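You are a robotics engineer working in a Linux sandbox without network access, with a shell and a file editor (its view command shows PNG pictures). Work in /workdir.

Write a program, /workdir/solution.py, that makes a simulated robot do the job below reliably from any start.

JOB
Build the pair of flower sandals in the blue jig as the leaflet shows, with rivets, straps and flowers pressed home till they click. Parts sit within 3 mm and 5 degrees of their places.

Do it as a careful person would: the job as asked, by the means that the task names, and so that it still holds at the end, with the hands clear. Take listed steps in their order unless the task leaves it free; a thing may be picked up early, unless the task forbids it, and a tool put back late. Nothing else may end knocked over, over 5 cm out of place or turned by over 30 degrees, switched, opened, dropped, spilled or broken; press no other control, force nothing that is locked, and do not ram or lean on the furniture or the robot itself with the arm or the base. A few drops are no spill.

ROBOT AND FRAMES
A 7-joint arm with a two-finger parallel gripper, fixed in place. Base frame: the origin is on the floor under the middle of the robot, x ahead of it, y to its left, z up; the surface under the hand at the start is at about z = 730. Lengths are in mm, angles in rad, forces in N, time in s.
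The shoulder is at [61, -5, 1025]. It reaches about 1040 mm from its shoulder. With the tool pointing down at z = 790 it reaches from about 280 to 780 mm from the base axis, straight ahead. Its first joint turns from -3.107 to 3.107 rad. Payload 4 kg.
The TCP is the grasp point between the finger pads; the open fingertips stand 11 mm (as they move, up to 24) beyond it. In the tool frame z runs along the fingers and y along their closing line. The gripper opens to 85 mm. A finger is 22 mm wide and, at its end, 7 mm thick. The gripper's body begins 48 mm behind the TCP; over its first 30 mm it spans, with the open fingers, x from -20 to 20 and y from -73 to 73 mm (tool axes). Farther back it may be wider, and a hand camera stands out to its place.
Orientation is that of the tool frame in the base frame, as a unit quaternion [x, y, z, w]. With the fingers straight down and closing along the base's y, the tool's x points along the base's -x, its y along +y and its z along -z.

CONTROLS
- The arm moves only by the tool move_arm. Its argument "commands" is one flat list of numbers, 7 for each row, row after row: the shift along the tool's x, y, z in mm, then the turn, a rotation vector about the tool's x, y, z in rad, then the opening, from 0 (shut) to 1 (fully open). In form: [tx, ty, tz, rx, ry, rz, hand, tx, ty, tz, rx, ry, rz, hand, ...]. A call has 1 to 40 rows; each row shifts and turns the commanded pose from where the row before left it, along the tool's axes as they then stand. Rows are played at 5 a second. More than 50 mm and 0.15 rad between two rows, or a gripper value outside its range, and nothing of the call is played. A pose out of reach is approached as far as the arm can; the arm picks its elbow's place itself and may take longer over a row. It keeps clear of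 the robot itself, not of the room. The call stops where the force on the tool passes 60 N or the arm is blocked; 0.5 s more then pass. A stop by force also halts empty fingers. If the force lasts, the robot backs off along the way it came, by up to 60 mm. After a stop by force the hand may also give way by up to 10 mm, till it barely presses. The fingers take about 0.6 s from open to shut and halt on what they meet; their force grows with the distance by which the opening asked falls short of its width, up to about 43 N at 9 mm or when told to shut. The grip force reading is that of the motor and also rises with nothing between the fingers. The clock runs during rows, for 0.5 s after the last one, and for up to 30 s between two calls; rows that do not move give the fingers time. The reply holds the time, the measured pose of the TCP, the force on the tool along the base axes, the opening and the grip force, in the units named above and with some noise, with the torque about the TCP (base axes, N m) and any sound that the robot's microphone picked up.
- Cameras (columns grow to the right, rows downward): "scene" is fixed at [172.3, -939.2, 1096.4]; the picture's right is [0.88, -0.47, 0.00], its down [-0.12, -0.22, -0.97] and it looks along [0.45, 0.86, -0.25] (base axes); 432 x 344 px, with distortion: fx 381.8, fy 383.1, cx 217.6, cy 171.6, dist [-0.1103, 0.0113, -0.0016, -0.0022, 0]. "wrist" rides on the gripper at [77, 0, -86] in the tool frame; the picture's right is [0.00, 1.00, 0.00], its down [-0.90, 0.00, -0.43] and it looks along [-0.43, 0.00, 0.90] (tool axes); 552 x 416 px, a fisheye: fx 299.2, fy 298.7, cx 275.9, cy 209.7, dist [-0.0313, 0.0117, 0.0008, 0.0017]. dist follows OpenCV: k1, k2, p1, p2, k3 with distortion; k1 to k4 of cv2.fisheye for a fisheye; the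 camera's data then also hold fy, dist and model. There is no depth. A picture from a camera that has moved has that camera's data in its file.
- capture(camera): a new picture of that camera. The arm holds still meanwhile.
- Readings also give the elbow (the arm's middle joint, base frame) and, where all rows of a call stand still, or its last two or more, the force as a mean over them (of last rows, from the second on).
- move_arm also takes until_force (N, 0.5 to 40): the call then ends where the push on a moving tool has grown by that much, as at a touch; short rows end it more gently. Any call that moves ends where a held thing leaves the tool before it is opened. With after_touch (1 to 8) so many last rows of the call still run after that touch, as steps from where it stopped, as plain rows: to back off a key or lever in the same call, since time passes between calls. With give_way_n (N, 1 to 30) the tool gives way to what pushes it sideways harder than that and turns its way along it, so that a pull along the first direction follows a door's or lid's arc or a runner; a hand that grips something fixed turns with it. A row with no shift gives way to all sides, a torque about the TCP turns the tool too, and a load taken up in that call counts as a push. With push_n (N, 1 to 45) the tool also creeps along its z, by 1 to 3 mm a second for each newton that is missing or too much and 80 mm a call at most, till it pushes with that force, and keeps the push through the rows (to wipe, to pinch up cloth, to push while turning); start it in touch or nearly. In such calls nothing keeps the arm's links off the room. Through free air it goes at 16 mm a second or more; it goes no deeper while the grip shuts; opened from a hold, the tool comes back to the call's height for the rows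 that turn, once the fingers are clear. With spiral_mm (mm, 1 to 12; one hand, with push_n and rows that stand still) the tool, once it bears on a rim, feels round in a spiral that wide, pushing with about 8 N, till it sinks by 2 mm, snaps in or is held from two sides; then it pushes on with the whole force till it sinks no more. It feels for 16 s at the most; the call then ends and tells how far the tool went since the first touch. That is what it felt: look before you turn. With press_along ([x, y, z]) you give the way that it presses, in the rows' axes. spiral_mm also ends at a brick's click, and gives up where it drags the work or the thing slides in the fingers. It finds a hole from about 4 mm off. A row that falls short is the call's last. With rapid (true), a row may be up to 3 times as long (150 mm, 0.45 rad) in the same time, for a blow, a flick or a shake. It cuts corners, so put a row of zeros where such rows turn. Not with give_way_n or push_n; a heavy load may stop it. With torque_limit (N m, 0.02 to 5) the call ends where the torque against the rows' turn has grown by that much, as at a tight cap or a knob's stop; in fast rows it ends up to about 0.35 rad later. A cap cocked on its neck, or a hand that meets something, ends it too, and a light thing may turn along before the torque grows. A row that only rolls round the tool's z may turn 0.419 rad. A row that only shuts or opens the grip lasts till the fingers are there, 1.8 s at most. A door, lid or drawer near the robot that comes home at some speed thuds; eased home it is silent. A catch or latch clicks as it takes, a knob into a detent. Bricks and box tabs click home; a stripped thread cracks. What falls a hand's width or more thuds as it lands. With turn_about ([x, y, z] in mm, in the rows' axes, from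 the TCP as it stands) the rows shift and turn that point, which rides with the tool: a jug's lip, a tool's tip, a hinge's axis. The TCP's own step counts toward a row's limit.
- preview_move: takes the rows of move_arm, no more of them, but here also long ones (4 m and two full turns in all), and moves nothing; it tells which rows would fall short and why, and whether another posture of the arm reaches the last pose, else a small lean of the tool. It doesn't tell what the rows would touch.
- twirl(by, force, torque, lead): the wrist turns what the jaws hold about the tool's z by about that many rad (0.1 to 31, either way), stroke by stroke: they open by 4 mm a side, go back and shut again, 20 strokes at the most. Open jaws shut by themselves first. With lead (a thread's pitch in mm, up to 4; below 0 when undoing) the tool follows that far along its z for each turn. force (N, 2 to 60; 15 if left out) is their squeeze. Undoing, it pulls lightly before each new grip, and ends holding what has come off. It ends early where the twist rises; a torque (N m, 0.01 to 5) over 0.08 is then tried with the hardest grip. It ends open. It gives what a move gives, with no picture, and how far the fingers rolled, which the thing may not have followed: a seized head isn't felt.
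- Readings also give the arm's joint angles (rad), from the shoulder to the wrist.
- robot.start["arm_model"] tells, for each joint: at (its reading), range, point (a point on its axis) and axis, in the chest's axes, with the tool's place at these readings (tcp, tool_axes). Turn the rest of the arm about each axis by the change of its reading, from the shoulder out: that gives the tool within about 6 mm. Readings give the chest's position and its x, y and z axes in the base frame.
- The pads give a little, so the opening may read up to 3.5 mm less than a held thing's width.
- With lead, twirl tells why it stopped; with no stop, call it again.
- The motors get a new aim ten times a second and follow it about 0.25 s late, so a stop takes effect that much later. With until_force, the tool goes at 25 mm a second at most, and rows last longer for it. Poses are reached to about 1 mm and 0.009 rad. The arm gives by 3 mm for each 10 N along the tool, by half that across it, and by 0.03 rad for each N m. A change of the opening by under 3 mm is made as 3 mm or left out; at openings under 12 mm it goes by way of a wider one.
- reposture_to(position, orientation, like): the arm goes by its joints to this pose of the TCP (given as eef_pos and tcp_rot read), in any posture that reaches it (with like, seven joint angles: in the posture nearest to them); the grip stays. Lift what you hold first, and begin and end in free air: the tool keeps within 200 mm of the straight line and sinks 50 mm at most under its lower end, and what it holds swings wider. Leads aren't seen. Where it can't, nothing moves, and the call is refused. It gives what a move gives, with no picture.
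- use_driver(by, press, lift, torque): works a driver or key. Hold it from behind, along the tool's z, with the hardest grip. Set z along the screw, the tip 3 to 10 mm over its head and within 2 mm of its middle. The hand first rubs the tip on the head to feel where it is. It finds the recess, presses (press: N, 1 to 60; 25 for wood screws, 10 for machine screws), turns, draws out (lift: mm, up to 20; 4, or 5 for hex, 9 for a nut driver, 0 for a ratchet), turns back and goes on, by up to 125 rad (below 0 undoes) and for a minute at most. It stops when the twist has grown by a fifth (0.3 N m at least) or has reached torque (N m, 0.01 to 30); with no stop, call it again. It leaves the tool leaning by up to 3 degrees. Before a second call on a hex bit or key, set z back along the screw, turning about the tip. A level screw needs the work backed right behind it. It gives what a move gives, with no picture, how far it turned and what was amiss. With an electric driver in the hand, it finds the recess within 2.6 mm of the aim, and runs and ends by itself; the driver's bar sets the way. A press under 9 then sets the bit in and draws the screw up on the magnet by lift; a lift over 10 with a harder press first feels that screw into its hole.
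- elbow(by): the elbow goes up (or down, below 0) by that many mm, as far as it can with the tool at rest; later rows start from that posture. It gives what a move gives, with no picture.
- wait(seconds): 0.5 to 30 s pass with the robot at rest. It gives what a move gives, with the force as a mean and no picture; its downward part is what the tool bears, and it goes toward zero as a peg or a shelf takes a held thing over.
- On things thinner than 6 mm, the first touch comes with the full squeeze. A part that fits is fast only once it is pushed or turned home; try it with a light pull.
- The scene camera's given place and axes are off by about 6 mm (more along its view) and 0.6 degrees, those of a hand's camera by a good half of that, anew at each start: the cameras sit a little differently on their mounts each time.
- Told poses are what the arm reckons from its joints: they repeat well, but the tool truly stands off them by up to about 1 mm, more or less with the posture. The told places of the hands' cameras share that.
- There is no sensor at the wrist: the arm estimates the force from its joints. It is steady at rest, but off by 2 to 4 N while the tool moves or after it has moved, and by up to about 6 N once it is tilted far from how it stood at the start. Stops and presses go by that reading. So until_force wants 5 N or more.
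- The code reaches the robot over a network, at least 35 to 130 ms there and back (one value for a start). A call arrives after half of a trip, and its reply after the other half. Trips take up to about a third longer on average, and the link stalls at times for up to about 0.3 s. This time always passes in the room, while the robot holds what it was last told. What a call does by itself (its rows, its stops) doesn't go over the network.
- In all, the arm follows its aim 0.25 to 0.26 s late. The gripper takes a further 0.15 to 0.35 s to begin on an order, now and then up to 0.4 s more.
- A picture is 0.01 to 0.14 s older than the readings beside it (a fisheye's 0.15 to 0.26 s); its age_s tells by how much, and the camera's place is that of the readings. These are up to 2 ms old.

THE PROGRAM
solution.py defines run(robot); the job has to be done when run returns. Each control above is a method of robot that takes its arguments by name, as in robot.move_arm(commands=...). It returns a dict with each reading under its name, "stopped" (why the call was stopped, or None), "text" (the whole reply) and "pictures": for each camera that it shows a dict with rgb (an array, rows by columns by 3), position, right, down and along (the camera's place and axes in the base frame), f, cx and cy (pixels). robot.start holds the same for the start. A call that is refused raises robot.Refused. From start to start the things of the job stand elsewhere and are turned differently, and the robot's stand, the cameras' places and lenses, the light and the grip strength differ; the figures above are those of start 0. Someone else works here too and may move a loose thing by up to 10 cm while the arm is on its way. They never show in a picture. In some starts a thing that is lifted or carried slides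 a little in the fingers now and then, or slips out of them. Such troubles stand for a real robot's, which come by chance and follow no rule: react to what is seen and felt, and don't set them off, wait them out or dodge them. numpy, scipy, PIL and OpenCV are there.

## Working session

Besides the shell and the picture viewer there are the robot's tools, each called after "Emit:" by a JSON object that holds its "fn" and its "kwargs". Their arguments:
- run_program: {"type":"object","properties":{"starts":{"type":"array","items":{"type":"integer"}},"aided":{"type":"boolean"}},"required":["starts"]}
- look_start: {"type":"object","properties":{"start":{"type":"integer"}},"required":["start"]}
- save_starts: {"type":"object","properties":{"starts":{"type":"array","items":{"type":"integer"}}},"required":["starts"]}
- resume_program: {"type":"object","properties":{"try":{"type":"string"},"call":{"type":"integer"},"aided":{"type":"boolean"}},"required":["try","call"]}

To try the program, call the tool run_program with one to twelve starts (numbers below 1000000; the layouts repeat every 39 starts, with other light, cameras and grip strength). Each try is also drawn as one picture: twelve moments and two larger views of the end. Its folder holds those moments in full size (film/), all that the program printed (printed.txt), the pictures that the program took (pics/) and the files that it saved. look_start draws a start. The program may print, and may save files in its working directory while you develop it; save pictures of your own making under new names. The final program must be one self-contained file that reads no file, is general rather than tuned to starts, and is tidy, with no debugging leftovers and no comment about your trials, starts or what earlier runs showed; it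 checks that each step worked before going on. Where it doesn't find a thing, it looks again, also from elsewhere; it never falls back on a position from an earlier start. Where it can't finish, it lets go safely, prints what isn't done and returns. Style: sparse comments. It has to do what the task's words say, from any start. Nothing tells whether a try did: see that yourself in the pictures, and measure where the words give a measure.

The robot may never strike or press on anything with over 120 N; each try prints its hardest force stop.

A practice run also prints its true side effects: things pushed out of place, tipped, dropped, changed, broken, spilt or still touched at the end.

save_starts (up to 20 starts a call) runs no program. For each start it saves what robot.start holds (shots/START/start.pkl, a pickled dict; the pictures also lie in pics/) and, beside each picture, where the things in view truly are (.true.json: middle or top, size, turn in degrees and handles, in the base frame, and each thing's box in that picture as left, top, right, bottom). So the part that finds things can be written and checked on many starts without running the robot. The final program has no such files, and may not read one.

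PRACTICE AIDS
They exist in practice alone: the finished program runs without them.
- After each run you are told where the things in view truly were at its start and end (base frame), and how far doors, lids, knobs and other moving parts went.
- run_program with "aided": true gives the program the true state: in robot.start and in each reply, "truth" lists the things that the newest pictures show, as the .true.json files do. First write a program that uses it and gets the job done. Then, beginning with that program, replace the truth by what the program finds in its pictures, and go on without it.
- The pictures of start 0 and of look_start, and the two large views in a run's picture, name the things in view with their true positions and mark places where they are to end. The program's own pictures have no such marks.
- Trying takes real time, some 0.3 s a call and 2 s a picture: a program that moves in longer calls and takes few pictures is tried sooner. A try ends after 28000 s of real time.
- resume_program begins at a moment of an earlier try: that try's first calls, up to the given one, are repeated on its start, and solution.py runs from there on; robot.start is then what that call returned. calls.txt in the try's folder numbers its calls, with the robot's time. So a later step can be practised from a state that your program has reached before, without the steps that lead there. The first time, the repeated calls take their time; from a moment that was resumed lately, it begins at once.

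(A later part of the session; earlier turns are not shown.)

```bash
cd /workdir && sed -n 1120,1570p solution.py
```

```text
        return part if part and can_lie(part.mesh, part.pose, 4) else Part(key, T)

    candidates = []
    for key in keys:
        count = KINDS[key[0]].count
        matches = [match for template in templates(key, thorough)
                   for floor, allowed in floors + [(table.board + 8, on_board)] * (key[0] == 'cushion')
                   for match in relief.matches(template, floor, allowed & inside, *((0.28, 60) if thorough else (0.4, 4 * count + 4)))
                   if can_lie(template.mesh, match[1], 8)]
        matches.sort(key=lambda m: -m[0])
        first = 30 if thorough else 8 * count + 4
        starts = [T for _, T in matches[:first]] + list(spread_out(matches[first:], 8 * thorough))
        parts = sorted((judged(key, T) for T in starts), key=lambda p: -p.score)
        candidates += [improved(table, p, functools.partial(judged, key))
                       if 0.3 < p.score < 0.66 and k < 2 * count + 6 * thorough else p for k, p in enumerate(parts)]
    found = []
    for part in sorted(candidates, key=lambda p: -p.evidence):
        least = max(part.kind.least_score, 0.46) + 0.07 * (thorough and part.mesh.radius < 20)
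        if (part.score > least and table.missing(part.key, found) and not table.has_twin(part, found) and not table.mistaken(part)
                and can_lie(part.mesh, part.pose, 3)):
            found.append(part)
            for d in ((0, 0, 4), (2, 0, 4), (-2, 0, 4), (0, 2, 4), (0, -2, 4)):
                table.paint(taken, part.mesh, shift(*d) @ part.pose)
    return found


def take_stock(table, views, low, high, wanted):
    """Forgets the loose parts that the views show to be gone, and adds the missing ones that they show.

    The wanted kinds are also looked for in unusual poses."""
    for part in list(table.loose):
        near = best_views(views, part.centre)
        if near and np.all((part.centre[:2] > low) & (part.centre[:2] < high)):
            fit = Fit(part.mesh, part.pose, near, [2, 2, 2, 0.05, 0.05, 0.05], (2, 1.5), screens=table.screens(part.centre, part))
            if fit.share > 0.6 and fit.weakest < part.kind.least_score - 0.12:
                table.loose.remove(part)
                table.mistakes.append(part)
    for thorough, keys in ((False, MESHES), (True, wanted)):
        for part in detect(table, views, low, high, [key for key in keys if table.missing(key)], thorough):
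            if thorough or part.score > 0.62 or table.lies_flat(part):
                table.loose.insert(0 if part.score > 0.6 else len(table.loose), part)


# ---------------------------------------------------------------- grasps and regrasps

WIDE_GAP, TIGHT_GAP = 8.0, 4.0


class Grasps:
    """The ways to hold a part: tool poses in its frame, with their widths and how poor each is."""

    def __init__(self, key):
        kind, points = KINDS[key[0]], MESHES[key].surface[::len(MESHES[key].surface) // 1500 + 1]
        spins = range(0, 360, 30) if kind.turns in (0, 6) else (0,)
        rows = []
        for (x, half, low, high), lean in itertools.product(kind.patches, range(-180, 180, 10 if kind.clicks and len(spins) == 1 else 15)):
            patch = box_points((x - half, x + half), (0, 0), (low, high), 9)[::-1]
            span = min(high - low, 14)
            for yaw, slide in itertools.product((0, 180), (0, -4, 4, -8, 8)):
                base = shift(x, 0, (low + high) / 2) @ turn(EY, lean) @ hand_pose((slide, 0, 0), yaw)
                on_pad, around = apply(inv(base), patch), apply(inv(base), points)
                for depth in np.arange(on_pad[:, 2].min() + 2.5, on_pad[:, 2].max() + 3, span / 6):
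                    covered = np.mean((np.abs(on_pad[:, 0]) < 10.5) & (on_pad[:, 2] < depth) & (on_pad[:, 2] > depth - 36))
                    between = around[(np.abs(around[:, 0]) < 11) & (around[:, 2] < depth) & (around[:, 2] > depth - 38), 1]
                    if covered * (high - low) < 2.4 or len(between) < 10:
                        continue
                    width = kind.width or np.ptp(between) + 0.4
                    offset = shift(0, 0 if kind.width else (between.max() + between.min()) / 2, depth - fingertip(width))
                    if width < 66 and not self.fouls(apply(inv(offset), around), width):
                        poor = 2.5 * max(0, 1 - covered * (high - low) / span) ** 2 + (slide / 10) ** 2 + 0.4 * (x != kind.patches[0][0])
                        rows += [(turn(EZ, spin) @ base @ offset, width, poor) for spin in spins]
        self.poses, self.widths, self.poor = (np.array(c) for c in zip(*rows))

    @staticmethod
    def fouls(P, width):
        x, y, z = np.abs(P[:, 0]), np.abs(P[:, 1]), P[:, 2]
        return np.any((z < -68) | ((z < -42) & (x < -13 - 0.9 * z)) | ((z < fingertip(width) - 40) & (x < 21) & (y > width / 2 - 7)))


grasps_of = functools.cache(Grasps)


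@dataclasses.dataclass
class Move:
    """One pick and put. The target is the part's pose at the end: in the jig if final, else on the board."""
    grasp: np.ndarray
    width: float
    gap: float
    target: np.ndarray
    final: bool = False
    rough: bool = False


def spans(Q, cells, shape):
    """The least and greatest y of the points between the pads, for each place of the fingertips on a 2 mm grid."""
    ends = []
    for sign in (-1, 1):
        most = np.full(shape, -999.0)
        np.maximum.at(most, tuple(cells.T), sign * Q[:, 1])
        ends.append(sign * np.maximum.accumulate(ndimage.maximum_filter1d(most, 11, axis=0), axis=1))
    return ends


def pinches(Q):
    """Where the pads can close on the points Q, given in the tool's axes: rows of x, y, depth, width and cost."""
    origin = Q[:, [0, 2]].min(0) - (16, 4)
    cells = ((Q[:, [0, 2]] - origin) / 2).astype(int)
    shape = cells.max(0) + (8, 3)
    x, depth = np.meshgrid(*(o + 2 * np.arange(n) + d for o, n, d in zip(origin, shape, (1, 2))), indexing='ij')
    whole, left, right = (spans(Q[m], cells[m], shape) for m in (slice(None), Q[:, 1] < 0, Q[:, 1] >= 0))
    rows = []
    for (low, high), allowed, extra in ((whole, True, 0), *((wall, right[0] - left[1] > 25, 0.5) for wall in (left, right))):
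        width = high - low
        change = ndimage.maximum_filter(width, (5, 3)) - ndimage.minimum_filter(width, (5, 3))
        good = allowed & (width > 2.5) & (width < 72) & (change < 6) & (depth < origin[1] + 40)
        cost = extra + change / 4 + np.maximum(width - 38, 0) / 15 + (x / 20) ** 2 + np.maximum(0, 3 - (depth - origin[1] - 4) / 7)
        rows.append(np.stack([x, (low + high) / 2, depth, width, cost], -1)[good])
    return np.vstack(rows)


class Planner:
    REGRASP = 4.0

    def __init__(self, kin, table, part, shunned=()):
        self.kin, self.part, self.room, self.shunned = kin, part, Room(table, part), shunned
        self.grasps = grasps_of(part.key)
        self.poor = self.grasps.poor.copy()
        for G in shunned:
            self.poor += 3 * (np.abs(self.grasps.poses[:, :3, :3] - G[:3, :3]).max((1, 2)) < 0.1) * (
                np.linalg.norm(self.grasps.poses[:, :3, 3] - G[:3, 3], axis=1) < 10)

    def effort(self, T, among, steepest=68, lift=30):
        """What each grasp costs with the part at T (infinite where it can't be had), and the gap that it leaves."""
        cost, gaps = np.full(len(self.poor), np.inf), np.full(len(self.poor), TIGHT_GAP)
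        index = np.flatnonzero(among)
        tools = T @ self.grasps.poses[index]
        pitch, roll = np.degrees(np.arccos(np.clip(-tools[:, 2, 2], -1, 1))), np.abs(tools[:, 2, 1])
        keep = (pitch < steepest) & (roll < 0.36)
        index, tools, extra = index[keep], tools[keep], ((pitch / 50) ** 3 + 8 * roll ** 2)[keep]
        if len(index):
            extra += np.maximum(self.kin.postures(tools)[1], self.kin.postures(shift(z=lift) @ tools)[1])
            keep = np.isfinite(extra)
            index, tools, extra = index[keep], tools[keep], extra[keep]
        for k in range(0, len(index), 300):
            i, t, e = index[k:k + 300], tools[k:k + 300], extra[k:k + 300]
            fits = self.room.hand(t, self.grasps.widths[i], TIGHT_GAP) > 0.7
            i, t, e = i[fits], t[fits], e[fits]
            roomy = self.room.hand(t, self.grasps.widths[i], WIDE_GAP + 1) > 0.7
            cost[i], gaps[i] = e + 0.8 * ~roomy, np.where(roomy, WIDE_GAP, TIGHT_GAP)
        return cost, gaps

    def into_jig(self, goal, among):
        """The cost of each grasp at the goal, and which of the goal's look-alike poses it takes."""
        kind = self.part.kind
        poses = [goal @ turn(EZ, a) for a in np.linspace(0, 360, kind.turns or 12, endpoint=False)]
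        costs = []
        for T in poses:
            tools = T @ self.grasps.poses
            facing = tools[:, :3, 0] @ goal[:3, 0]
            cost = self.effort(shift(z=kind.short) @ T, among & ((facing > 0.4) | (len(poses) < 3)), 33)[0]
            costs.append(cost + 12 * (1 + tools[:, 2, 2]) + 0.7 * (1 - facing))
        return np.min(costs, 0), [poses[k] for k in np.argmin(costs, 0)]

    def stages(self, count):
        mesh, table = self.part.mesh, self.room.table
        for xy in self.room.spots(mesh.radius, (self.part.centre + table.origin) / 2, self.kin.shoulder, count):
            for rest, yaw in itertools.product(self.part.kind.rests, range(0, 360, 30)):
                T = shift(*xy, table.board) @ turn(EZ, yaw) @ grounded(mesh, turn(EY, -rest))
                if self.room.part(mesh, T) > -0.5:
                    yield T

    def plan(self, goal, direct=True):
        """The first move of the cheapest way to the goal, or None."""
        everything = np.ones(len(self.poor), bool)
        here, gaps = self.effort(self.part.pose, everything)
        here += self.poor
        if not np.isfinite(here).any():
            return None
        last, goals = self.into_jig(goal, everything)
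        k = np.argmin(here + last)
        best, move = (here + last)[k] if direct else np.inf, Move(self.grasps.poses[k], self.grasps.widths[k], gaps[k], goals[k], True)
        for count in (2, 6):
            if best < self.REGRASP + 1 or (count > 2 and np.isfinite(best)):
                break
            stages = list(self.stages(count))
            if not stages:
                break
            there = np.array([self.effort(T, everything)[0] for T in stages])
            onward = last
            for _ in range(3):
                value = np.min(there + self.poor + onward, 1) + self.REGRASP
                onward = np.minimum(last, np.min(there + value[:, None], 0))
            total = here + there + value[:, None]
            s, k = np.unravel_index(total.argmin(), total.shape)
            if total[s, k] < best:
                best, move = total[s, k], Move(self.grasps.poses[k], self.grasps.widths[k], gaps[k], stages[s], False)
        return move if np.isfinite(best) else None

    def holds(self):
        """Ways to take the part however it lies, the best for each way of the hand: (cost, grasp, width)."""
        part = self.part
        P = apply(part.pose, part.mesh.surface[::len(part.mesh.surface) // 4000 + 1])
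        found = []
        for yaw, pitch in itertools.product(range(0, 360, 10), (-30, -15, -6, 0, 6, 15, 25, 35, 45, 58)):
            base = hand_pose(part.centre, yaw, pitch)
            Q = apply(inv(base), P)
            rows = pinches(Q)
            rows = rows[np.argsort(rows[:, 4])[:400]]
            if not len(rows):
                continue
            tools = np.array([base @ shift(x, y, depth - fingertip(width)) for x, y, depth, width, _ in rows])
            cost = rows[:, 4] + (pitch / 45) ** 2 + np.maximum(self.kin.postures(tools)[1], self.kin.postures(shift(z=30) @ tools)[1])
            index = np.flatnonzero(np.isfinite(cost))
            index = index[self.room.hand(tools[index], rows[index, 3], TIGHT_GAP) > 0.7]
            for k in sorted(index, key=cost.__getitem__)[:1]:
                G = inv(part.pose) @ tools[k]
                if not Grasps.fouls(apply(inv(tools[k]), P), max(rows[k, 3], 40)):
                    found.append((cost[k] + 2 * sum(apart(G, S)[1] < 25 for S in self.shunned), G, rows[k, 3]))
        return sorted(found, key=lambda hold: hold[0])[:30]

    def set_aside(self, holds):
        """The cheapest move onto the bare board with one of the holds, which leaves the part as level as may be."""
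        part, table = self.part, self.room.table
        w, targets, costs = part.to_rest(), [], []
        for xy in self.room.spots(part.mesh.radius, (part.centre + table.origin) / 2, self.kin.shoulder, 3):
            for share, yaw in itertools.product((1, 0.8, 0.6, 0.4, 0), range(0, 360, 30)):
                targets.append(shift(*xy, table.board) @ grounded(part.mesh, turn(EZ, yaw) @ part.turned(share * w)))
                costs.append(((1 - share) * np.linalg.norm(w) / 0.5) ** 2 - min(self.room.part(part.mesh, targets[-1]), 0))
        best, move = np.inf, None
        for cost, G, width in holds if targets else []:
            tools = np.array(targets) @ G
            drop = np.maximum(0, 0.7 - self.room.hand(tools, width, TIGHT_GAP))
            tools[:, 2, 3] += drop
            total = cost + np.array(costs) + drop / 4 + 3 * (1 + tools[:, 2, 2]) + self.kin.postures(tools)[1]
            k = total.argmin()
            if total[k] < best:
                best, move = total[k], Move(G, width, TIGHT_GAP, shift(z=drop[k]) @ targets[k], rough=True)
        return move

    def ease(self, P):
        """How handy a place is for a part made of the points P."""
        table = self.room.table
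        reach = np.linalg.norm(P[:, :2].mean(0) - self.kin.shoulder[:2])
        return (min(self.free[table.cell(P)].min(), 20) / 8 + table.even_under(P)
                - max(0, reach - 600) / 40 - max(0, 380 - reach) / 30)

    def free(self):
        """The distance to the nearest thing that stands on the bench."""
        return cv2.distanceTransform((self.room.heights - self.room.table.ground < 1).astype(np.uint8), cv2.DIST_L2, 5)

    def ways(self):
        """The shifts that bring the part to a handier place, the best first."""
        part, table = self.part, self.room.table
        P = apply(part.pose, part.mesh.surface[::len(part.mesh.surface) // 600 + 1])
        sunk, near = np.min(P[:, 2] - table.ground[table.cell(P)]), self.free[table.cell(P)].min()
        ways = []
        for way in map(bearing, range(0, 360, 15)):
            if np.min(P[:, 2] - table.ground[table.cell(P + 8 * way)]) > sunk - 2.5:
                for length in np.arange(10, 30 + 1.7 * part.mesh.radius, 10):
                    there = P + length * way
                    if self.free[table.cell(there)].min() < min(near, 5) or there[:, 0].mean() < table.origin[0] + BOARD[0] + 30:
                        break
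                    ways.append((self.ease(there) - self.ease(P) - length / 150, length * way))
        return [way for gain, way in sorted(ways, key=lambda w: -w[0])[:40] if gain > 0.2]

    def touches(self):
        """Poses of the shut fingertips on top of the part, and their costs."""
        part = self.part
        top = apply(part.pose, part.mesh.V)
        top = top[top[:, 2] > top[:, 2].max() - 1]
        points = (apply(part.pose, [(x, 0, LAYER) for x in (-54, -20, 0, 20, 56)]) if part.key[1]
                  else [top.mean(0), (top.mean(0) + top[top[:, 0].argmin()]) / 2])
        return [(hand_pose(p, yaw, pitch) @ shift(x, 0, -fingertip(0)),
                 (pitch / 30) ** 2 + abs(x) / 10 + np.linalg.norm((p - part.centre)[:2]) / (60 if part.key[1] else 1))
                for p in points for yaw in range(0, 360, 10) for pitch in (-30, -15, -6, 0, 6, 15, 25, 35, 45, 55, 62)
                for x in ((-8, 0, 8) if abs(pitch) < 10 else [11 * np.sign(pitch)])]

    def hooks(self, way, opening):
        """Poses of the fingertips low behind the part, and their costs."""
        table, found = self.room.table, []
        room, start = Room(table), np.r_[self.part.centre[:2], table.board + 2.8]
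        for yaw, pitch in itertools.product((0, 15, -15, 30, -30), (0, 12, 24, 34, 44)):
            over = hand_pose(start, heading(-way) + yaw, pitch) @ shift(11, 0, -fingertip(opening))
            tools = np.array([shift(*-d * unit(way)) @ over for d in range(0, 120, 2)])
            clear = ndimage.minimum_filter1d(room.hand(tools, opening, 0), 5) > 1.5
            if clear.any():
                found.append((tools[clear.argmax()], (pitch / 30) ** 2 + (yaw / 20) ** 2))
        return found

    def pull(self, hooked):
        """A pose of the fingertips behind or on the part, their opening and a way to draw it, or None."""
        opening = 0.45 * self.part.mesh.radius * hooked
        for way in self.ways():
            starts = self.hooks(way, opening) if hooked else self.touches
            if not starts:
                continue
            tools, cost = map(np.array, zip(*starts))
            cost += self.kin.postures(shift(z=15) @ tools)[1] + self.kin.postures(shift(*way) @ tools)[1]
            for share in np.linspace(0, 1, 9):
                index = np.flatnonzero(np.isfinite(cost))
                cost[index[self.room.hand(shift(*share * way) @ tools[index], opening, 0) < 1.5]] = np.inf
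            if np.isfinite(cost.min()):
                return tools[cost.argmin()], opening, way
        return None


# ---------------------------------------------------------------- moving over the bench

class Trouble(Exception):
    """A try went amiss; the part is to be looked for around the place, first of all where it was last known."""

    def __init__(self, what, place, part=None):
        super().__init__(what)
        self.place, self.part = np.array(place), part


class Pilot(Arm):
    """The arm among the things on the table. The pose of a held part is in the tool's frame."""

    def __init__(self, robot):
        super().__init__(robot)
        self.table = None
        self.held, self.held_width, self.free_width = None, 0.0, 0.0

    @property
    def tip(self):
        return apply(self.tool, (0, 0, fingertip(self.opening)))

    def clearance(self, room, poses):
        clear = np.minimum(*(room.hand(poses, width, 0, roomy=True) for width in (self.opening, self.asked)))
        return np.minimum(clear, room.part(self.held.mesh, poses @ self.held.pose)) if self.held else clear

    def raised(self, poses, margin):
        poses = np.array(poses)
        poses[:, 2, 3] += np.maximum(0, margin - self.clearance(Room(self.table), poses))
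        return poses

    def check_hold(self):
        if self.held and (self.slipped or self.squeeze < 4 or self.opening < self.held_width - 2.5):
            self.grip(max(min(self.asked, self.opening) - 3.2, 0))
            self.held_width, self.slipped = self.opening, False
            if self.squeeze < 6 or self.opening < 1.5:
                part, self.held = Part(self.held.key, self.tool @ self.held.pose), None
                raise Trouble('the part left the fingers', part.centre)

    def _way(self, T, q):
        """Poses that lead to T, turning as the joints do on their way to q, and lifted over what lies between."""
        share = np.linspace(0, 1, int(np.abs(q - self.joints).max() / 0.015) + 4)
        poses = [self.kin.forward(self.joints + (q - self.joints) * s)[0] for s in share]
        first, last = gap(poses[0], self.aim), gap(poses[-1], T)
        poses = np.array([nudge(P, first + (last - first) * s) for P, s in zip(poses, share)])
        poses[:, 2, 3] = self.aim[2, 3] + (T[2, 3] - self.aim[2, 3]) * share
        margin = 14 if self.held or apart(self.aim, T)[0] < 100 else 35
        least = poses[:, 2, 3] + margin - self.clearance(Room(self.table), poses)
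        z = np.maximum(poses[:, 2, 3], ndimage.maximum_filter1d(least, 9))
        poses[:, 2, 3] = np.minimum(np.maximum.accumulate(z), np.maximum.accumulate(z[::-1])[::-1])
        way = [poses[0]] * (2 if poses[0, 2, 3] > self.aim[2, 3] + 3 else 0) or [self.aim]
        for P, after in zip(poses[1:], poses[2:]):
            mm, degrees = apart(way[-1], after)
            if mm > 46 or degrees > 8:
                way.append(P)
        return way + [poses[-1]] * (2 if poses[-1, 2, 3] > T[2, 3] + 3 else 0) + [T]

    def travel(self, T, toward=None):
        """Goes to T in a posture from which the pose toward is reached too."""
        toward = T if toward is None else toward
        easy = self.kin.postures(toward[None])[0][0]
        easy = first_of(self.kin.follow(T, easy), easy)
        for attempt in range(4):
            mm, degrees = apart(self.aim, T)
            if attempt < 2:
                near = self.kin.follow(T, self.joints) if mm < 120 and degrees < 30 else None
                self.run(self._way(T, first_of(near, easy)))
            else:
                high = shift(z=110) @ T
                self.rise(max(0, high[2, 3] - self.aim[2, 3]))
                self.check_hold()
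                self.reposture(high if attempt == 2 else shift(z=60) @ T, easy)
                self.run(self._way(T, first_of(self.kin.follow(T, self.joints), easy)))
            self.check_hold()
            mm, degrees = apart(self.tool, T)
            if mm < 3 and degrees < 2:
                if attempt > 1 or (self.kin.follow(toward, self.joints) is not None and abs(self.joints[2]) < 1.2):
                    return
            else:
                self.aim = self.tool
        raise Trouble('the arm did not get there', apply(T, (0, 0, 24)))

    def aimed(self, target, distance, yaw, pitch):
        """The tool's pose from which the camera sees the target from that far."""
        R = hand_pose((0, 0, 0), yaw, pitch)[:3, :3]
        return pose(target - R @ (distance * unit((-0.21, 0, 1)) + self.lens.mount[:3, 3]), R)

    def view(self, target, distance, yaw=0, pitch=12):
        """A look at the target; yaw counts from the side that is away from the robot."""
        yaw += heading(np.asarray(target) - self.kin.shoulder)
        changes = np.array(list(itertools.product((0, 25, -25, 50, -50), range(-32, 49, 8))))
        poses = np.array([self.aimed(target, distance, yaw + a, pitch + b) for a, b in changes])
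        lifted = self.raised(poses, 30)
        cost = self.kin.postures(lifted)[1] + np.abs(changes) @ (1 / 40, 1 / 12) + (lifted - poses)[:, 2, 3] / 20
        self.travel(lifted[cost.argmin()])
        return self.look()

    def lower(self, T, step=5.0, force=6):
        """Moves to T or to a touch; returns how far above T it ended."""
        self.run([T], step, until_force=force)
        self.check_hold()
        return self.tool[2, 3] - T[2, 3]

    def push(self, limit, idle, floor):
        """Pushes down from a touch, undoing the arm's sideways drift, till a snap is heard, the force is at the limit
        or the TCP is at the floor; then eases off."""
        inward, snaps = unit((self.kin.shoulder - self.tip)[:2]), self.snaps
        for _ in range(14):
            force = self.force - idle
            if force[2] > limit - 2.5 or self.snaps > snaps or self.tool[2, 3] < floor:
                break
            depth = min(0.7 * (limit - force[2]), 5.5)
            if not self._play([shift(*0.3 * force[:2] + 0.18 * depth * inward, -depth) @ self.aim] * 2):
                break
        self.run([pose(self.tool[:3, 3], self.aim[:3, :3])], 15)

    def take(self, part, move):
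        """Closes the fingers on the part, which is no longer loose from then on."""
        squash = part.kind.squash
        self.grip(max(move.width - squash - (3.5 if squash else 4.7), 0))
        least = 1.5 if move.rough else move.width - 2 * squash - 6
        while self.squeeze < 12 and self.opening > least and self.asked > 0:
            self.grip(max(self.asked - 3.2, 0))
        if self.squeeze < 5 or not least < self.opening < (self.OPEN if move.rough else move.width + 4.5):
            raise Trouble('the fingers did not close on the part', part.centre, part)
        self.table.loose.remove(part)
        self.held, self.held_width, self.slipped = Part(part.key, inv(self.tool) @ part.pose), self.opening, False
        self.free_width = move.width if squash else self.opening

    def release(self, gap=TIGHT_GAP + 1):
        """Lets go and lifts the fingers clear; returns the part where it was."""
        part, self.held = Part(self.held.key, self.tool @ self.held.pose), None
        self.grip(min(self.free_width + 2 * gap, self.OPEN))
        self.rise(max(apply(part.pose, part.mesh.V)[:, 2].max() + 16 - self.tip[2], 25), 15)
        return part


def first_of(value, otherwise):
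    return otherwise if value is None else value


# ---------------------------------------------------------------- the job
```

```bash
cd /workdir && sed -n 1570,2019p solution.py; cat build.py
```

```text
class GiveUp(Exception):
    pass


@dataclasses.dataclass
class Step:
    """One part to fit: its seat is given from the part below it, or from the jig if there is none."""
    name: str
    side: int
    below: str
    seat: tuple
    shunned: list = dataclasses.field(default_factory=list)     # grasps that came to nothing
    pulls: int = 0

    @property
    def key(self):
        return (self.name, self.side if (self.name, self.side) in MESHES else 0)

    def __str__(self):
        return f"{'left' if self.side > 0 else 'right'} {self.name}"


def leaflet():
    """The steps in their order."""
    seats = [('outsole', None, (*POCKET, 0)), ('midsole', 'outsole', (0, 0, LAYER)), ('footbed', 'midsole', (0, 0, LAYER)),
             ('cushion', 'footbed', (-POST, 0, LAYER)), ('rivet', 'footbed', (-POST, 0, LAYER + 4)),
             ('rivet', 'footbed', (POST, 0, LAYER)), *((name, 'footbed', (*slot[:2], 0)) for name, slot in SLOTS.items()),
             ('flower', 'toe strap', (0, 0, 33.4))]
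    return [Step(name, side, below, (x, side * y, z)) for name, below, (x, y, z) in seats for side in (1, -1)]


def levelled(T, z):
    return shift(T[0, 3], T[1, 3], z) @ turn(EZ, heading(T[:3, 0]))


def likeliest(stops, sunk):
    """How far aside a hole most likely is, from the offsets and heights at which a part stopped over it."""
    xy = np.array(list(itertools.product(np.linspace(-2.6, 2.6, 27), repeat=2)))
    belief = np.exp(-0.5 * np.sum((xy / (1.0, 0.8)) ** 2, 1))
    for *offset, height in stops:
        near = np.exp(-0.5 * np.sum((xy - offset) ** 2, 1) / 0.5 ** 2)
        belief *= near if height < sunk else 1 - 0.85 * near
    return xy[belief.argmax()]


class Job:
    def __init__(self, robot):
        self.arm = Pilot(robot)
        self.table = None
        self.built = {}

    # ---- looking

    def set_table(self, jig):
        self.table = self.arm.table = Table(jig)

    def find_work(self):
        """Finds the jig, feels its height and calibrates the camera on it."""
        arm = self.arm
        for x, y in ((640, 100), (580, -100), (580, 300), (700, 50), (520, 100)):
            self.set_table(shift(x - 70, y, JIG_TOP))
            arm.asked = arm.OPEN
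            seen = find_jig(arm.view((x, y, JIG_TOP - 8), 380), (x - 260, y - 400), (x + 280, y + 400), 3, (0, -6, 6))
            if seen:
                self.set_table(levelled(seen.pose, JIG_TOP))
                place = self.table.origin
                views = [arm.view(place, *way) for way in ((230, 85, 5), (170, 0, -4), (230, -85, 5), (230, 0, 40), (270, 0, 12))]
                top = self.feel_jig()
                jig = None if top is None else calibrate(arm.lens, views, levelled(seen.pose, top))
                if jig is not None:
                    return self.set_table(jig)
        raise GiveUp('the jig was not found')

    def feel_jig(self):
        arm = self.arm
        for x, side in ((-20, 1), (-20, -1), (20, 1)):
            p = apply(self.table.jig, (x, side * POCKET[1], 0))
            T = hand_pose(p + fingertip(0) * EZ, heading(p - arm.kin.shoulder))
            arm.asked = 0
            arm.travel(shift(z=22) @ T)
            touched = arm.lower(shift(z=-12) @ T, 2) > 2.5
            top = arm.tip[2]
            arm.rise(40)
            if touched and abs(top - p[2]) < 4 + 4 * (x > 0):
                return top
        return None

    def survey(self, distance=290, pitch=12):
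        arm, origin = self.arm, self.table.origin
        arm.asked = arm.OPEN
        views = [arm.view(origin + (x, y, -8), distance, 0, pitch) for x, y in (
            (20, 130), (20, 390), (-170, 390), (-170, 130), (-170, -130), (-170, -390), (20, -390), (20, -130))]
        self.table.loose = [part for part in self.table.loose if part.score > 0.58]
        take_stock(self.table, views, origin[:2] - 999, origin[:2] + 999, list(MESHES))

    def search(self, place, wanted, distance=240, radius=130, likely=None):
        """Takes stock around the place, where the likely part is tried first."""
        arm, table = self.arm, self.table
        arm.asked = arm.OPEN
        place = np.r_[place[:2], table.board + 8]
        side = cross(EZ, unit(place - arm.kin.shoulder)) * radius * 0.4
        views = [arm.view(place + offset, distance, 0, pitch) for offset, pitch in ((side, 5), (0, 32), (-side, 5))]
        if likely in table.loose:
            table.loose.remove(likely)
        known, seen = list(table.loose), likely and refit(table, likely, views)
        if seen and seen.score > (0.55 if table.lies_flat(seen) else 0.62):
            table.loose.insert(0, seen)
        take_stock(table, views, place[:2] - radius, place[:2] + radius, [wanted])
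        if seen and table.missing(wanted) and not table.mistaken(seen) and not table.has_twin(seen):
            table.loose.append(seen)
        for part in table.loose:
            if part.key == wanted and part not in known:
                part.pose, part.inspected = (refit(table, part, views) or part).pose, True

    def hunt(self, key):
        """Looks for a part from afar, then place by place from close by; yields after each look."""
        for distance in (230, 180):
            for farther, pitch in ((60, 12), (10, 25), (110, 0)):
                self.survey(distance + farther, pitch)
                yield True
            for y, x in itertools.product(range(-480, 481, 160), (-230, -80, 70)):
                self.search(self.table.origin + (x, y, 0), key, distance, 110)
                yield True

    def renew(self, part, views):
        """Brings the part's pose up to date from close views."""
        seen = refit(self.table, part, views)
        if seen is None:
            self.table.loose.remove(part)
            self.table.mistakes.append(part)
            raise Trouble('the part is not where it was', part.centre)
        part.pose = seen.pose

    def measure_held(self, view):
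        """Brings the held part's pose up to date. Soles swivel in the grip, and anything may slide; False if unclear."""
        part = self.arm.held
        if part.kind.squash:
            part.close_up = CLOSE_UPS[part.key].narrowed(min((view.opening + 0.8) / self.arm.free_width, 1))
        P = apply(part.pose, part.mesh.surface)
        pinched = P[np.argsort(np.maximum(np.abs(P[:, 0]) - 11, P[:, 2] - fingertip(view.opening)))[:200]].mean(0)
        lever = np.eye(6)
        lever[:3, 3:] = np.cross(part.pose[:3, 3] - pinched, np.eye(3))

        def best_fit(starts, spread, sigmas):
            return max((Fit(part.close_up, nudge(part.pose, lever @ (x, 0, z, 0, ry, rz)), [view], lever * np.square(spread) @ lever.T,
                            sigmas, riding=True) for x, z, ry, rz in starts), key=lambda fit: fit.score)

        fine, coarse = (3, 2, 1.5, 1.2, 1, 1), (6, 4, 3, 2, 1.5, 1.2, 1, 1)
        if part.key[1]:
            fit = best_fit(itertools.product([0], [0], (0, -0.06), (-0.04, 0.04)), [2, 0.7, 0.1, 0.02, 0.08, 0.07], coarse)
        else:
            spread = [0.4, 0.6, 0.25, 0.015, 0.015, 0.15 if part.name == 'flower' else 0.04]
            fit = best_fit([(0, 0, 0, np.radians(spin)) for spin in part.kind.spins], spread, fine)
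        if part.mesh.radius > 20 and fit.score < 0.72:
            slides = [(0, 0, 0, 0), (0, 4, 0, 0), (0, -4, 0, 0), (5, 0, 0, 0), (-5, 0, 0, 0), (0, 0, 0.2, 0), (0, 0, -0.2, 0)]
            slid = best_fit(slides, [4, 1, 4, 0.03, 0.2, 0.06], coarse)
            fit = slid if slid.score > fit.score + 0.09 else fit
        if fit.score > 0.4:
            part.pose = fit.pose
        return fit.score > 0.45 or not part.key[1]

    def measure_work(self, view, step):
        """Brings the jig and the part below the step's seat up to date."""
        arm, table = self.arm, self.table
        held = [(arm.held.mesh, view.tool @ arm.held.pose)] if arm.held else []
        fit = Fit(JIG, table.jig, [view], [2, 2, 0.6, 0.004, 0.004, 0.02], (5, 3, 2, 1.5, 1.2, 1), screens=held + table.screens(table.jig[:3, 3]))
        if fit.score < 0.4:
            return False
        table.move_jig(levelled(fit.pose, (fit.pose[2, 3] + table.origin[2]) / 2))
        below = self.built.get((step.below, step.side))
        if below:
            fit = Fit(below.close_up, below.pose, [view], [0.5, 0.5, 0.3, 0.003, 0.003, 0.008], (2, 1.5, 1.2, 1),
                      screens=held + table.screens(below.centre, below))
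            if fit.score > 0.45 and fit.share > 0.3:
                below.pose = levelled(fit.pose, below.pose[2, 3])
        return True

    def refind_jig(self):
        jig = self.table.jig
        for yaw in (0, 60, -60):
            view = self.arm.view(jig[:3, 3], 300, yaw, 0)
            seen = find_jig(view, jig[:2, 3] - 230, jig[:2, 3] + 230, 3, heading(jig[:3, 0]) + np.arange(-30, 31, 5))
            if seen:
                return self.table.move_jig(levelled(seen.pose, self.table.origin[2]))

    def seat(self, step):
        below = self.built.get((step.below, step.side))
        return (below.pose if below else self.table.jig) @ shift(*step.seat)

    # ---- handling

    def pick(self, part, move, planner):
        """Looks from two sides and takes the part. False if the grasp has to be planned anew."""
        arm = self.arm
        arm.asked = min(move.width + 2 * move.gap + 6 * move.rough, arm.OPEN)
        tool = part.pose @ move.grasp
        above = arm.raised([shift(z=30) @ tool], 14)[0]
        aside = arm.raised([above @ shift(x, y) for x, y in ((-55, 0), (-25, 45), (-25, -45), (15, 50), (15, -50), (0, 0))], 16)
        cost = arm.kin.postures(aside)[1] + 0.3 * np.arange(len(aside)) + (aside[:, 2, 3] - above[2, 3]) / 15
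        views = []
        for T in (aside[cost.argmin()], above):
            arm.travel(T, tool)
            views.append(arm.look())
        self.renew(part, views)
        planned, tool = tool, part.pose @ move.grasp
        clear = planner.room.hand(tool[None], move.width, move.gap)[0]
        if clear < -1.2 or apart(planned, tool)[1] > 8 or arm.kin.follow(tool, arm.joints, 0.05) is None:
            return False
        arm.run([shift(z=above[2, 3] - planned[2, 3]) @ tool])
        height = arm.lower(tool, force=6 if tool[2, 2] < -0.9 else 8)
        if height > 3:
            raise Trouble('the fingers met something', part.centre, part)
        if arm.reading['stopped']:
            arm.rise(0.6)
        arm.take(part, move)
        arm.rise(14, 7)
        arm.check_hold()
        return True

    def put_aside(self, move):
        """Sets the held part down on the board."""
        arm = self.arm
        tool = move.target @ inv(arm.held.pose)
        arm.travel(shift(z=14) @ tool, tool)
        if not move.rough and self.measure_held(arm.look()):
            better = move.target @ inv(arm.held.pose)
            if Room(self.table).hand(better[None], arm.opening, TIGHT_GAP)[0] > -3 and arm.kin.follow(better, arm.joints) is not None:
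                tool = better
                arm.run([shift(z=10) @ tool])
        arm.lower(shift(z=-8) @ tool, 3, 6 if tool[2, 2] < -0.9 else 8)
        part = arm.release(move.gap + 1)
        part.pose = part.turned(part.to_rest())
        part.pose = shift(*part.centre[:2], self.table.board) @ grounded(part.mesh, part.pose)
        self.table.loose.insert(0, part)

    def put_back(self):
        """Sets the held part down, as it can't be fitted in this hold."""
        arm = self.arm
        planner = Planner(arm.kin, self.table, Part(arm.held.key, arm.tool @ arm.held.pose))
        move = planner.set_aside([(0, inv(arm.held.pose), arm.opening)])
        if move is None:
            raise GiveUp('there is no room to set a part down')
        self.put_aside(move)

    def insert(self, step, move):
        """Brings the held part onto its seat, feeling for the hole from try to try; tells whether it went in."""
        arm, part = self.arm, self.arm.held
        kind, spin = part.kind, inv(self.seat(step)) @ move.target
        spin[:3, 3] = 0
        halfway, stops = (kind.entry + kind.short) / 2, []
        sunk = halfway - 0.25
        for _ in range(14 if part.mesh.radius < 20 else 6):
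            tool = self.seat(step) @ spin @ inv(part.pose)
            arm.travel(shift(z=kind.entry + 8) @ tool, tool)
            view = arm.look()
            if not self.measure_held(view):
                return False
            if not self.measure_work(view, step):
                self.refind_jig()
                continue
            tool = self.seat(step) @ spin @ inv(part.pose)
            if (Room(self.table).hand((shift(z=kind.short) @ tool)[None], arm.free_width, TIGHT_GAP)[0] < -1.2
                    or arm.kin.follow(tool, arm.joints, 0.05) is None):
                return False
            arm.settle(shift(*likeliest(stops, sunk), kind.entry + 2.5) @ tool)
            end = -4 if kind.clicks else kind.short - 0.5
            height = arm.lower(shift(z=end - kind.entry - 2.5) @ arm.aim, 2) + end
            if kind.short + 2 < height < 0.7 * kind.entry:
                height = arm.lower(shift(z=-4 - height) @ arm.aim, 2, 11) - 4
            if height < sunk:
                return True
            stops.append((*(arm.tool - tool)[:2, 3], height))
            sunk = max(sunk, min(height - 1.2, halfway + 0.3))
            arm.rise(8)
        return False

    def inspect(self, step, part):
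        """Looks at the part over its seat and notes its pose. False if it isn't made out."""
        view = self.arm.look()
        self.measure_work(view, step)
        screens = self.table.screens(part.centre, part)
        starts = [shift(z=z) @ part.pose @ turn(EZ, spin) for z in ((-2, 3) if part.key[1] else (0,)) for spin in part.kind.spins]
        spread = [2, 2, 1.5, 0.04, 0.04, 0.15 if part.name == 'flower' else 0.04]
        fit = max((Fit(part.close_up, T, [view], spread, screens=screens) for T in starts), key=lambda fit: fit.score)
        if fit.score > 0.5:
            part.pose = fit.pose
        return fit.score > 0.5

    def press(self, part, seat, force):
        """Presses the part down; False if the fingers didn't meet it."""
        arm, kind = self.arm, part.kind
        level, opening = kind.press
        high = max(part.misfit(seat)[1], 0)
        hover = high + (24 if kind.clasped else 6)
        ways = np.array(list(itertools.product(range(0, 360, 180 if kind.clasped else 30), (0, 5, -5, 10, -10, 16, -16))))
        tools = np.array([seat @ hand_pose(level * EZ, *way) @ shift(z=-fingertip(opening)) for way in ways])
        cost = (arm.kin.postures(shift(z=-25) @ tools)[1] + arm.kin.postures(shift(z=hover + 12) @ tools)[1] + np.abs(ways[:, 1]) / 4
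                + (1 - tools[:, :3, 0] @ arm.tool[:3, 0]) * 2 + 99 * (Room(self.table, part).hand(tools, opening, 0) < 1.5))
        tool = tools[cost.argmin()]
        arm.grip(opening)
        arm.travel(shift(z=hover + 3) @ tool, tool)
        arm.settle(shift(z=hover) @ tool, 0.6, 2)
        idle = arm.force
        if kind.clasped:
            met = arm.lower(shift(z=high - hover) @ arm.aim) < 2 and abs(arm.grip(0) - kind.width) < 3
        else:
            met = -2.5 < arm.lower(shift(z=-7 - hover) @ arm.aim, 2.5) - 7 < high + 3.5
        if met:
            arm.push(force, idle, tool[2, 3] - 7)
        if kind.clasped:
            arm.grip(opening)
        arm.run([shift(z=hover + 19) @ tool], 15)
        return met

    def press_home(self, step, part):
        """Checks the part that was let go over its seat, and presses it home as needed."""
        arm, clicks = self.arm, part.kind.clicks
        self.table.fitted.append(part)
        home, met = False, True
        for force in (47, 52, 54, None) if clicks else (12, 18, 24, 24, None):
            seen = self.inspect(step, part)
            seat = self.seat(step)
            if not (part.is_over(seat) if seen else clicks and met):
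                break
            _, high, tilted, _ = part.misfit(seat)
            down = high < 1.6 and tilted < 3.5
            home = arm.snaps > 0 or (down and not force) if clicks else down
            if force and not home:
                met = self.press(part, seat, force)
                home = clicks and met and arm.snaps > 0
            if home:
                break
            arm.grip(50)
        if not home:
            self.table.fitted.remove(part)
            raise Trouble('the part did not go home', part.centre, part)
        part.pose = levelled(part.pose, seat[2, 3]) if part.key[1] else seat
        self.built[step.name, step.side] = part

    def drag(self, part, tool, opening, way):
        """Draws the part along, by open fingertips behind it or by shut ones on top of it."""
        arm = self.arm
        arm.asked = opening
        arm.travel(shift(z=18) @ tool, tool)
        arm.settle(shift(z=12) @ tool, 0.6, 2)
        if opening:
            if arm.lower(shift(z=-12) @ arm.aim, 2.5, 7) < 3:
                arm.run([shift(*way) @ arm.aim], 5, until_force=10)
        elif arm.lower(shift(z=-19) @ arm.aim, 2.5, 7) > 1.5:
            arm.run([arm.aim] * 3 + [shift(*way) @ arm.aim], 6, push_n=10, press_along=(-arm.aim[2, :3]).tolist())
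        arm.rise(35)
        self.table.loose.remove(part)
        self.search(part.centre + 0.7 * way, part.key)

    def try_step(self, step, hunt):
        """One try at a step, or one move toward it. True once the part is fitted."""
        arm, table = self.arm, self.table
        while not (parts := [p for p in table.loose if p.key == step.key]):
            if not next(hunt, False):
                raise GiveUp(f'no {step.name} was found')
        for part in parts:
            planner = Planner(arm.kin, table, part, step.shunned)
            move = planner.plan(self.seat(step))
            if move:
                break
        else:
            part = parts[0]
            if not part.inspected:
                self.search(part.centre, step.key, 200, 90, part)
                return False
            planner, pull, sole = Planner(arm.kin, table, part, step.shunned), None, bool(part.key[1])
            move = planner.set_aside(planner.holds())
            height = apply(part.pose, part.mesh.V)[:, 2].min() - table.board
            if height < 6:
                hooked = (step.pulls + (sole and height > -3)) % 2
                pull = planner.pull(hooked) or planner.pull(not hooked)
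            if pull and (move is None or (sole + len(step.shunned) + step.pulls // 3) % 2):
                step.pulls += 1
                self.drag(part, *pull)
                return False
            if move is None:
                raise GiveUp(f'the {step.name} is out of reach')
        step.shunned.append(move.grasp)
        if not self.pick(part, move, planner):
            return False
        if not move.final:
            self.put_aside(move)
            step.shunned.pop()
            return False
        arm.snaps = 0
        if not self.insert(step, move):
            self.put_back()
            return False
        self.press_home(step, arm.release())
        return True

    def recover(self, step, trouble):
        """Finds the part again. True if it turns out to be fitted."""
        arm, table = self.arm, self.table
        if arm.held:
            self.put_back()
            return False
        arm.grip(min(arm.opening + 8, arm.OPEN))
        arm.rise(40)
        self.search(trouble.place, step.key, likely=trouble.part)
        for part in table.loose:
            if part.key == step.key and part.is_over(self.seat(step)) and not (trouble.part and trouble.part.retried):
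                part.retried = True
                table.loose.remove(part)
                self.press_home(step, part)
                return True
        return False

    def do(self, step):
        seat = self.seat(step)[:3, 3]
        self.table.loose.sort(key=lambda p: np.linalg.norm(p.centre - seat))
        hunt, trouble = self.hunt(step.key), None
        for _ in range(36):
            try:
                if trouble and self.recover(step, trouble):
                    return
                trouble = None
                if self.try_step(step, hunt):
                    return
            except Trouble as new:
                trouble = new
        raise GiveUp(f'the {step} could not be fitted')

    def stand_clear(self):
        arm = self.arm
        if arm.held:
            arm.run([shift(z=self.table.bench - arm.tip[2]) @ arm.aim], 5, until_force=6)
            arm.release()
        arm.rise(60)
        with contextlib.suppress(Trouble):
            arm.travel(hand_pose(self.table.origin + (-140, 0, 190), 0))


def run(robot):
    job, steps = Job(robot), leaflet()
    try:
        job.find_work()
        job.survey()
        while steps:
            job.do(steps[0])
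            steps.pop(0)
    except (GiveUp, Trouble) as why:
        print(f"Stopped: {why}. Not done: {', '.join(map(str, steps))}.")
    job.stand_clear()
import sys,glob
s=''.join(open(f).read() for f in sorted(glob.glob('/workdir/src/*.py')))
for f in sys.argv[1:]: s+='\n'+open(f).read()
open('/workdir/solution.py','w').write(s.rstrip()+'\n')
```

```bash
cd /workdir && cat > build.py <<'E'
import sys,glob
s='\n\n\n'.join(open(f).read().strip('\n') for f in sorted(glob.glob('/workdir/src/*.py')))+'\n'
for f in sys.argv[1:]: s+='\n'+open(f).read()
open('/workdir/solution.py','w').write(s.rstrip()+'\n')
E
python3 build.py && python3 -c "import solution" && grep -n -B3 "^# -----" solution.py | awk 'length<60' | head -50; cp solution.py solution_v5_clean.py
```

```text
16-EX, EY, EZ = np.eye(3)
17-
18-
--
98-
99-
--
228-    return xy if side > 0 else (xy * (1, -1))[::-1]
229-
230-
--
325-
326-
--
421-
422-
--
510-
511-
--
677-
678-
--
835-
836-
--
961-        return found
962-
963-
--
1165-
1166-
--
1429-        return None
1430-
1431-
--
1570-    return otherwise if value is None else value
1571-
1572-
```

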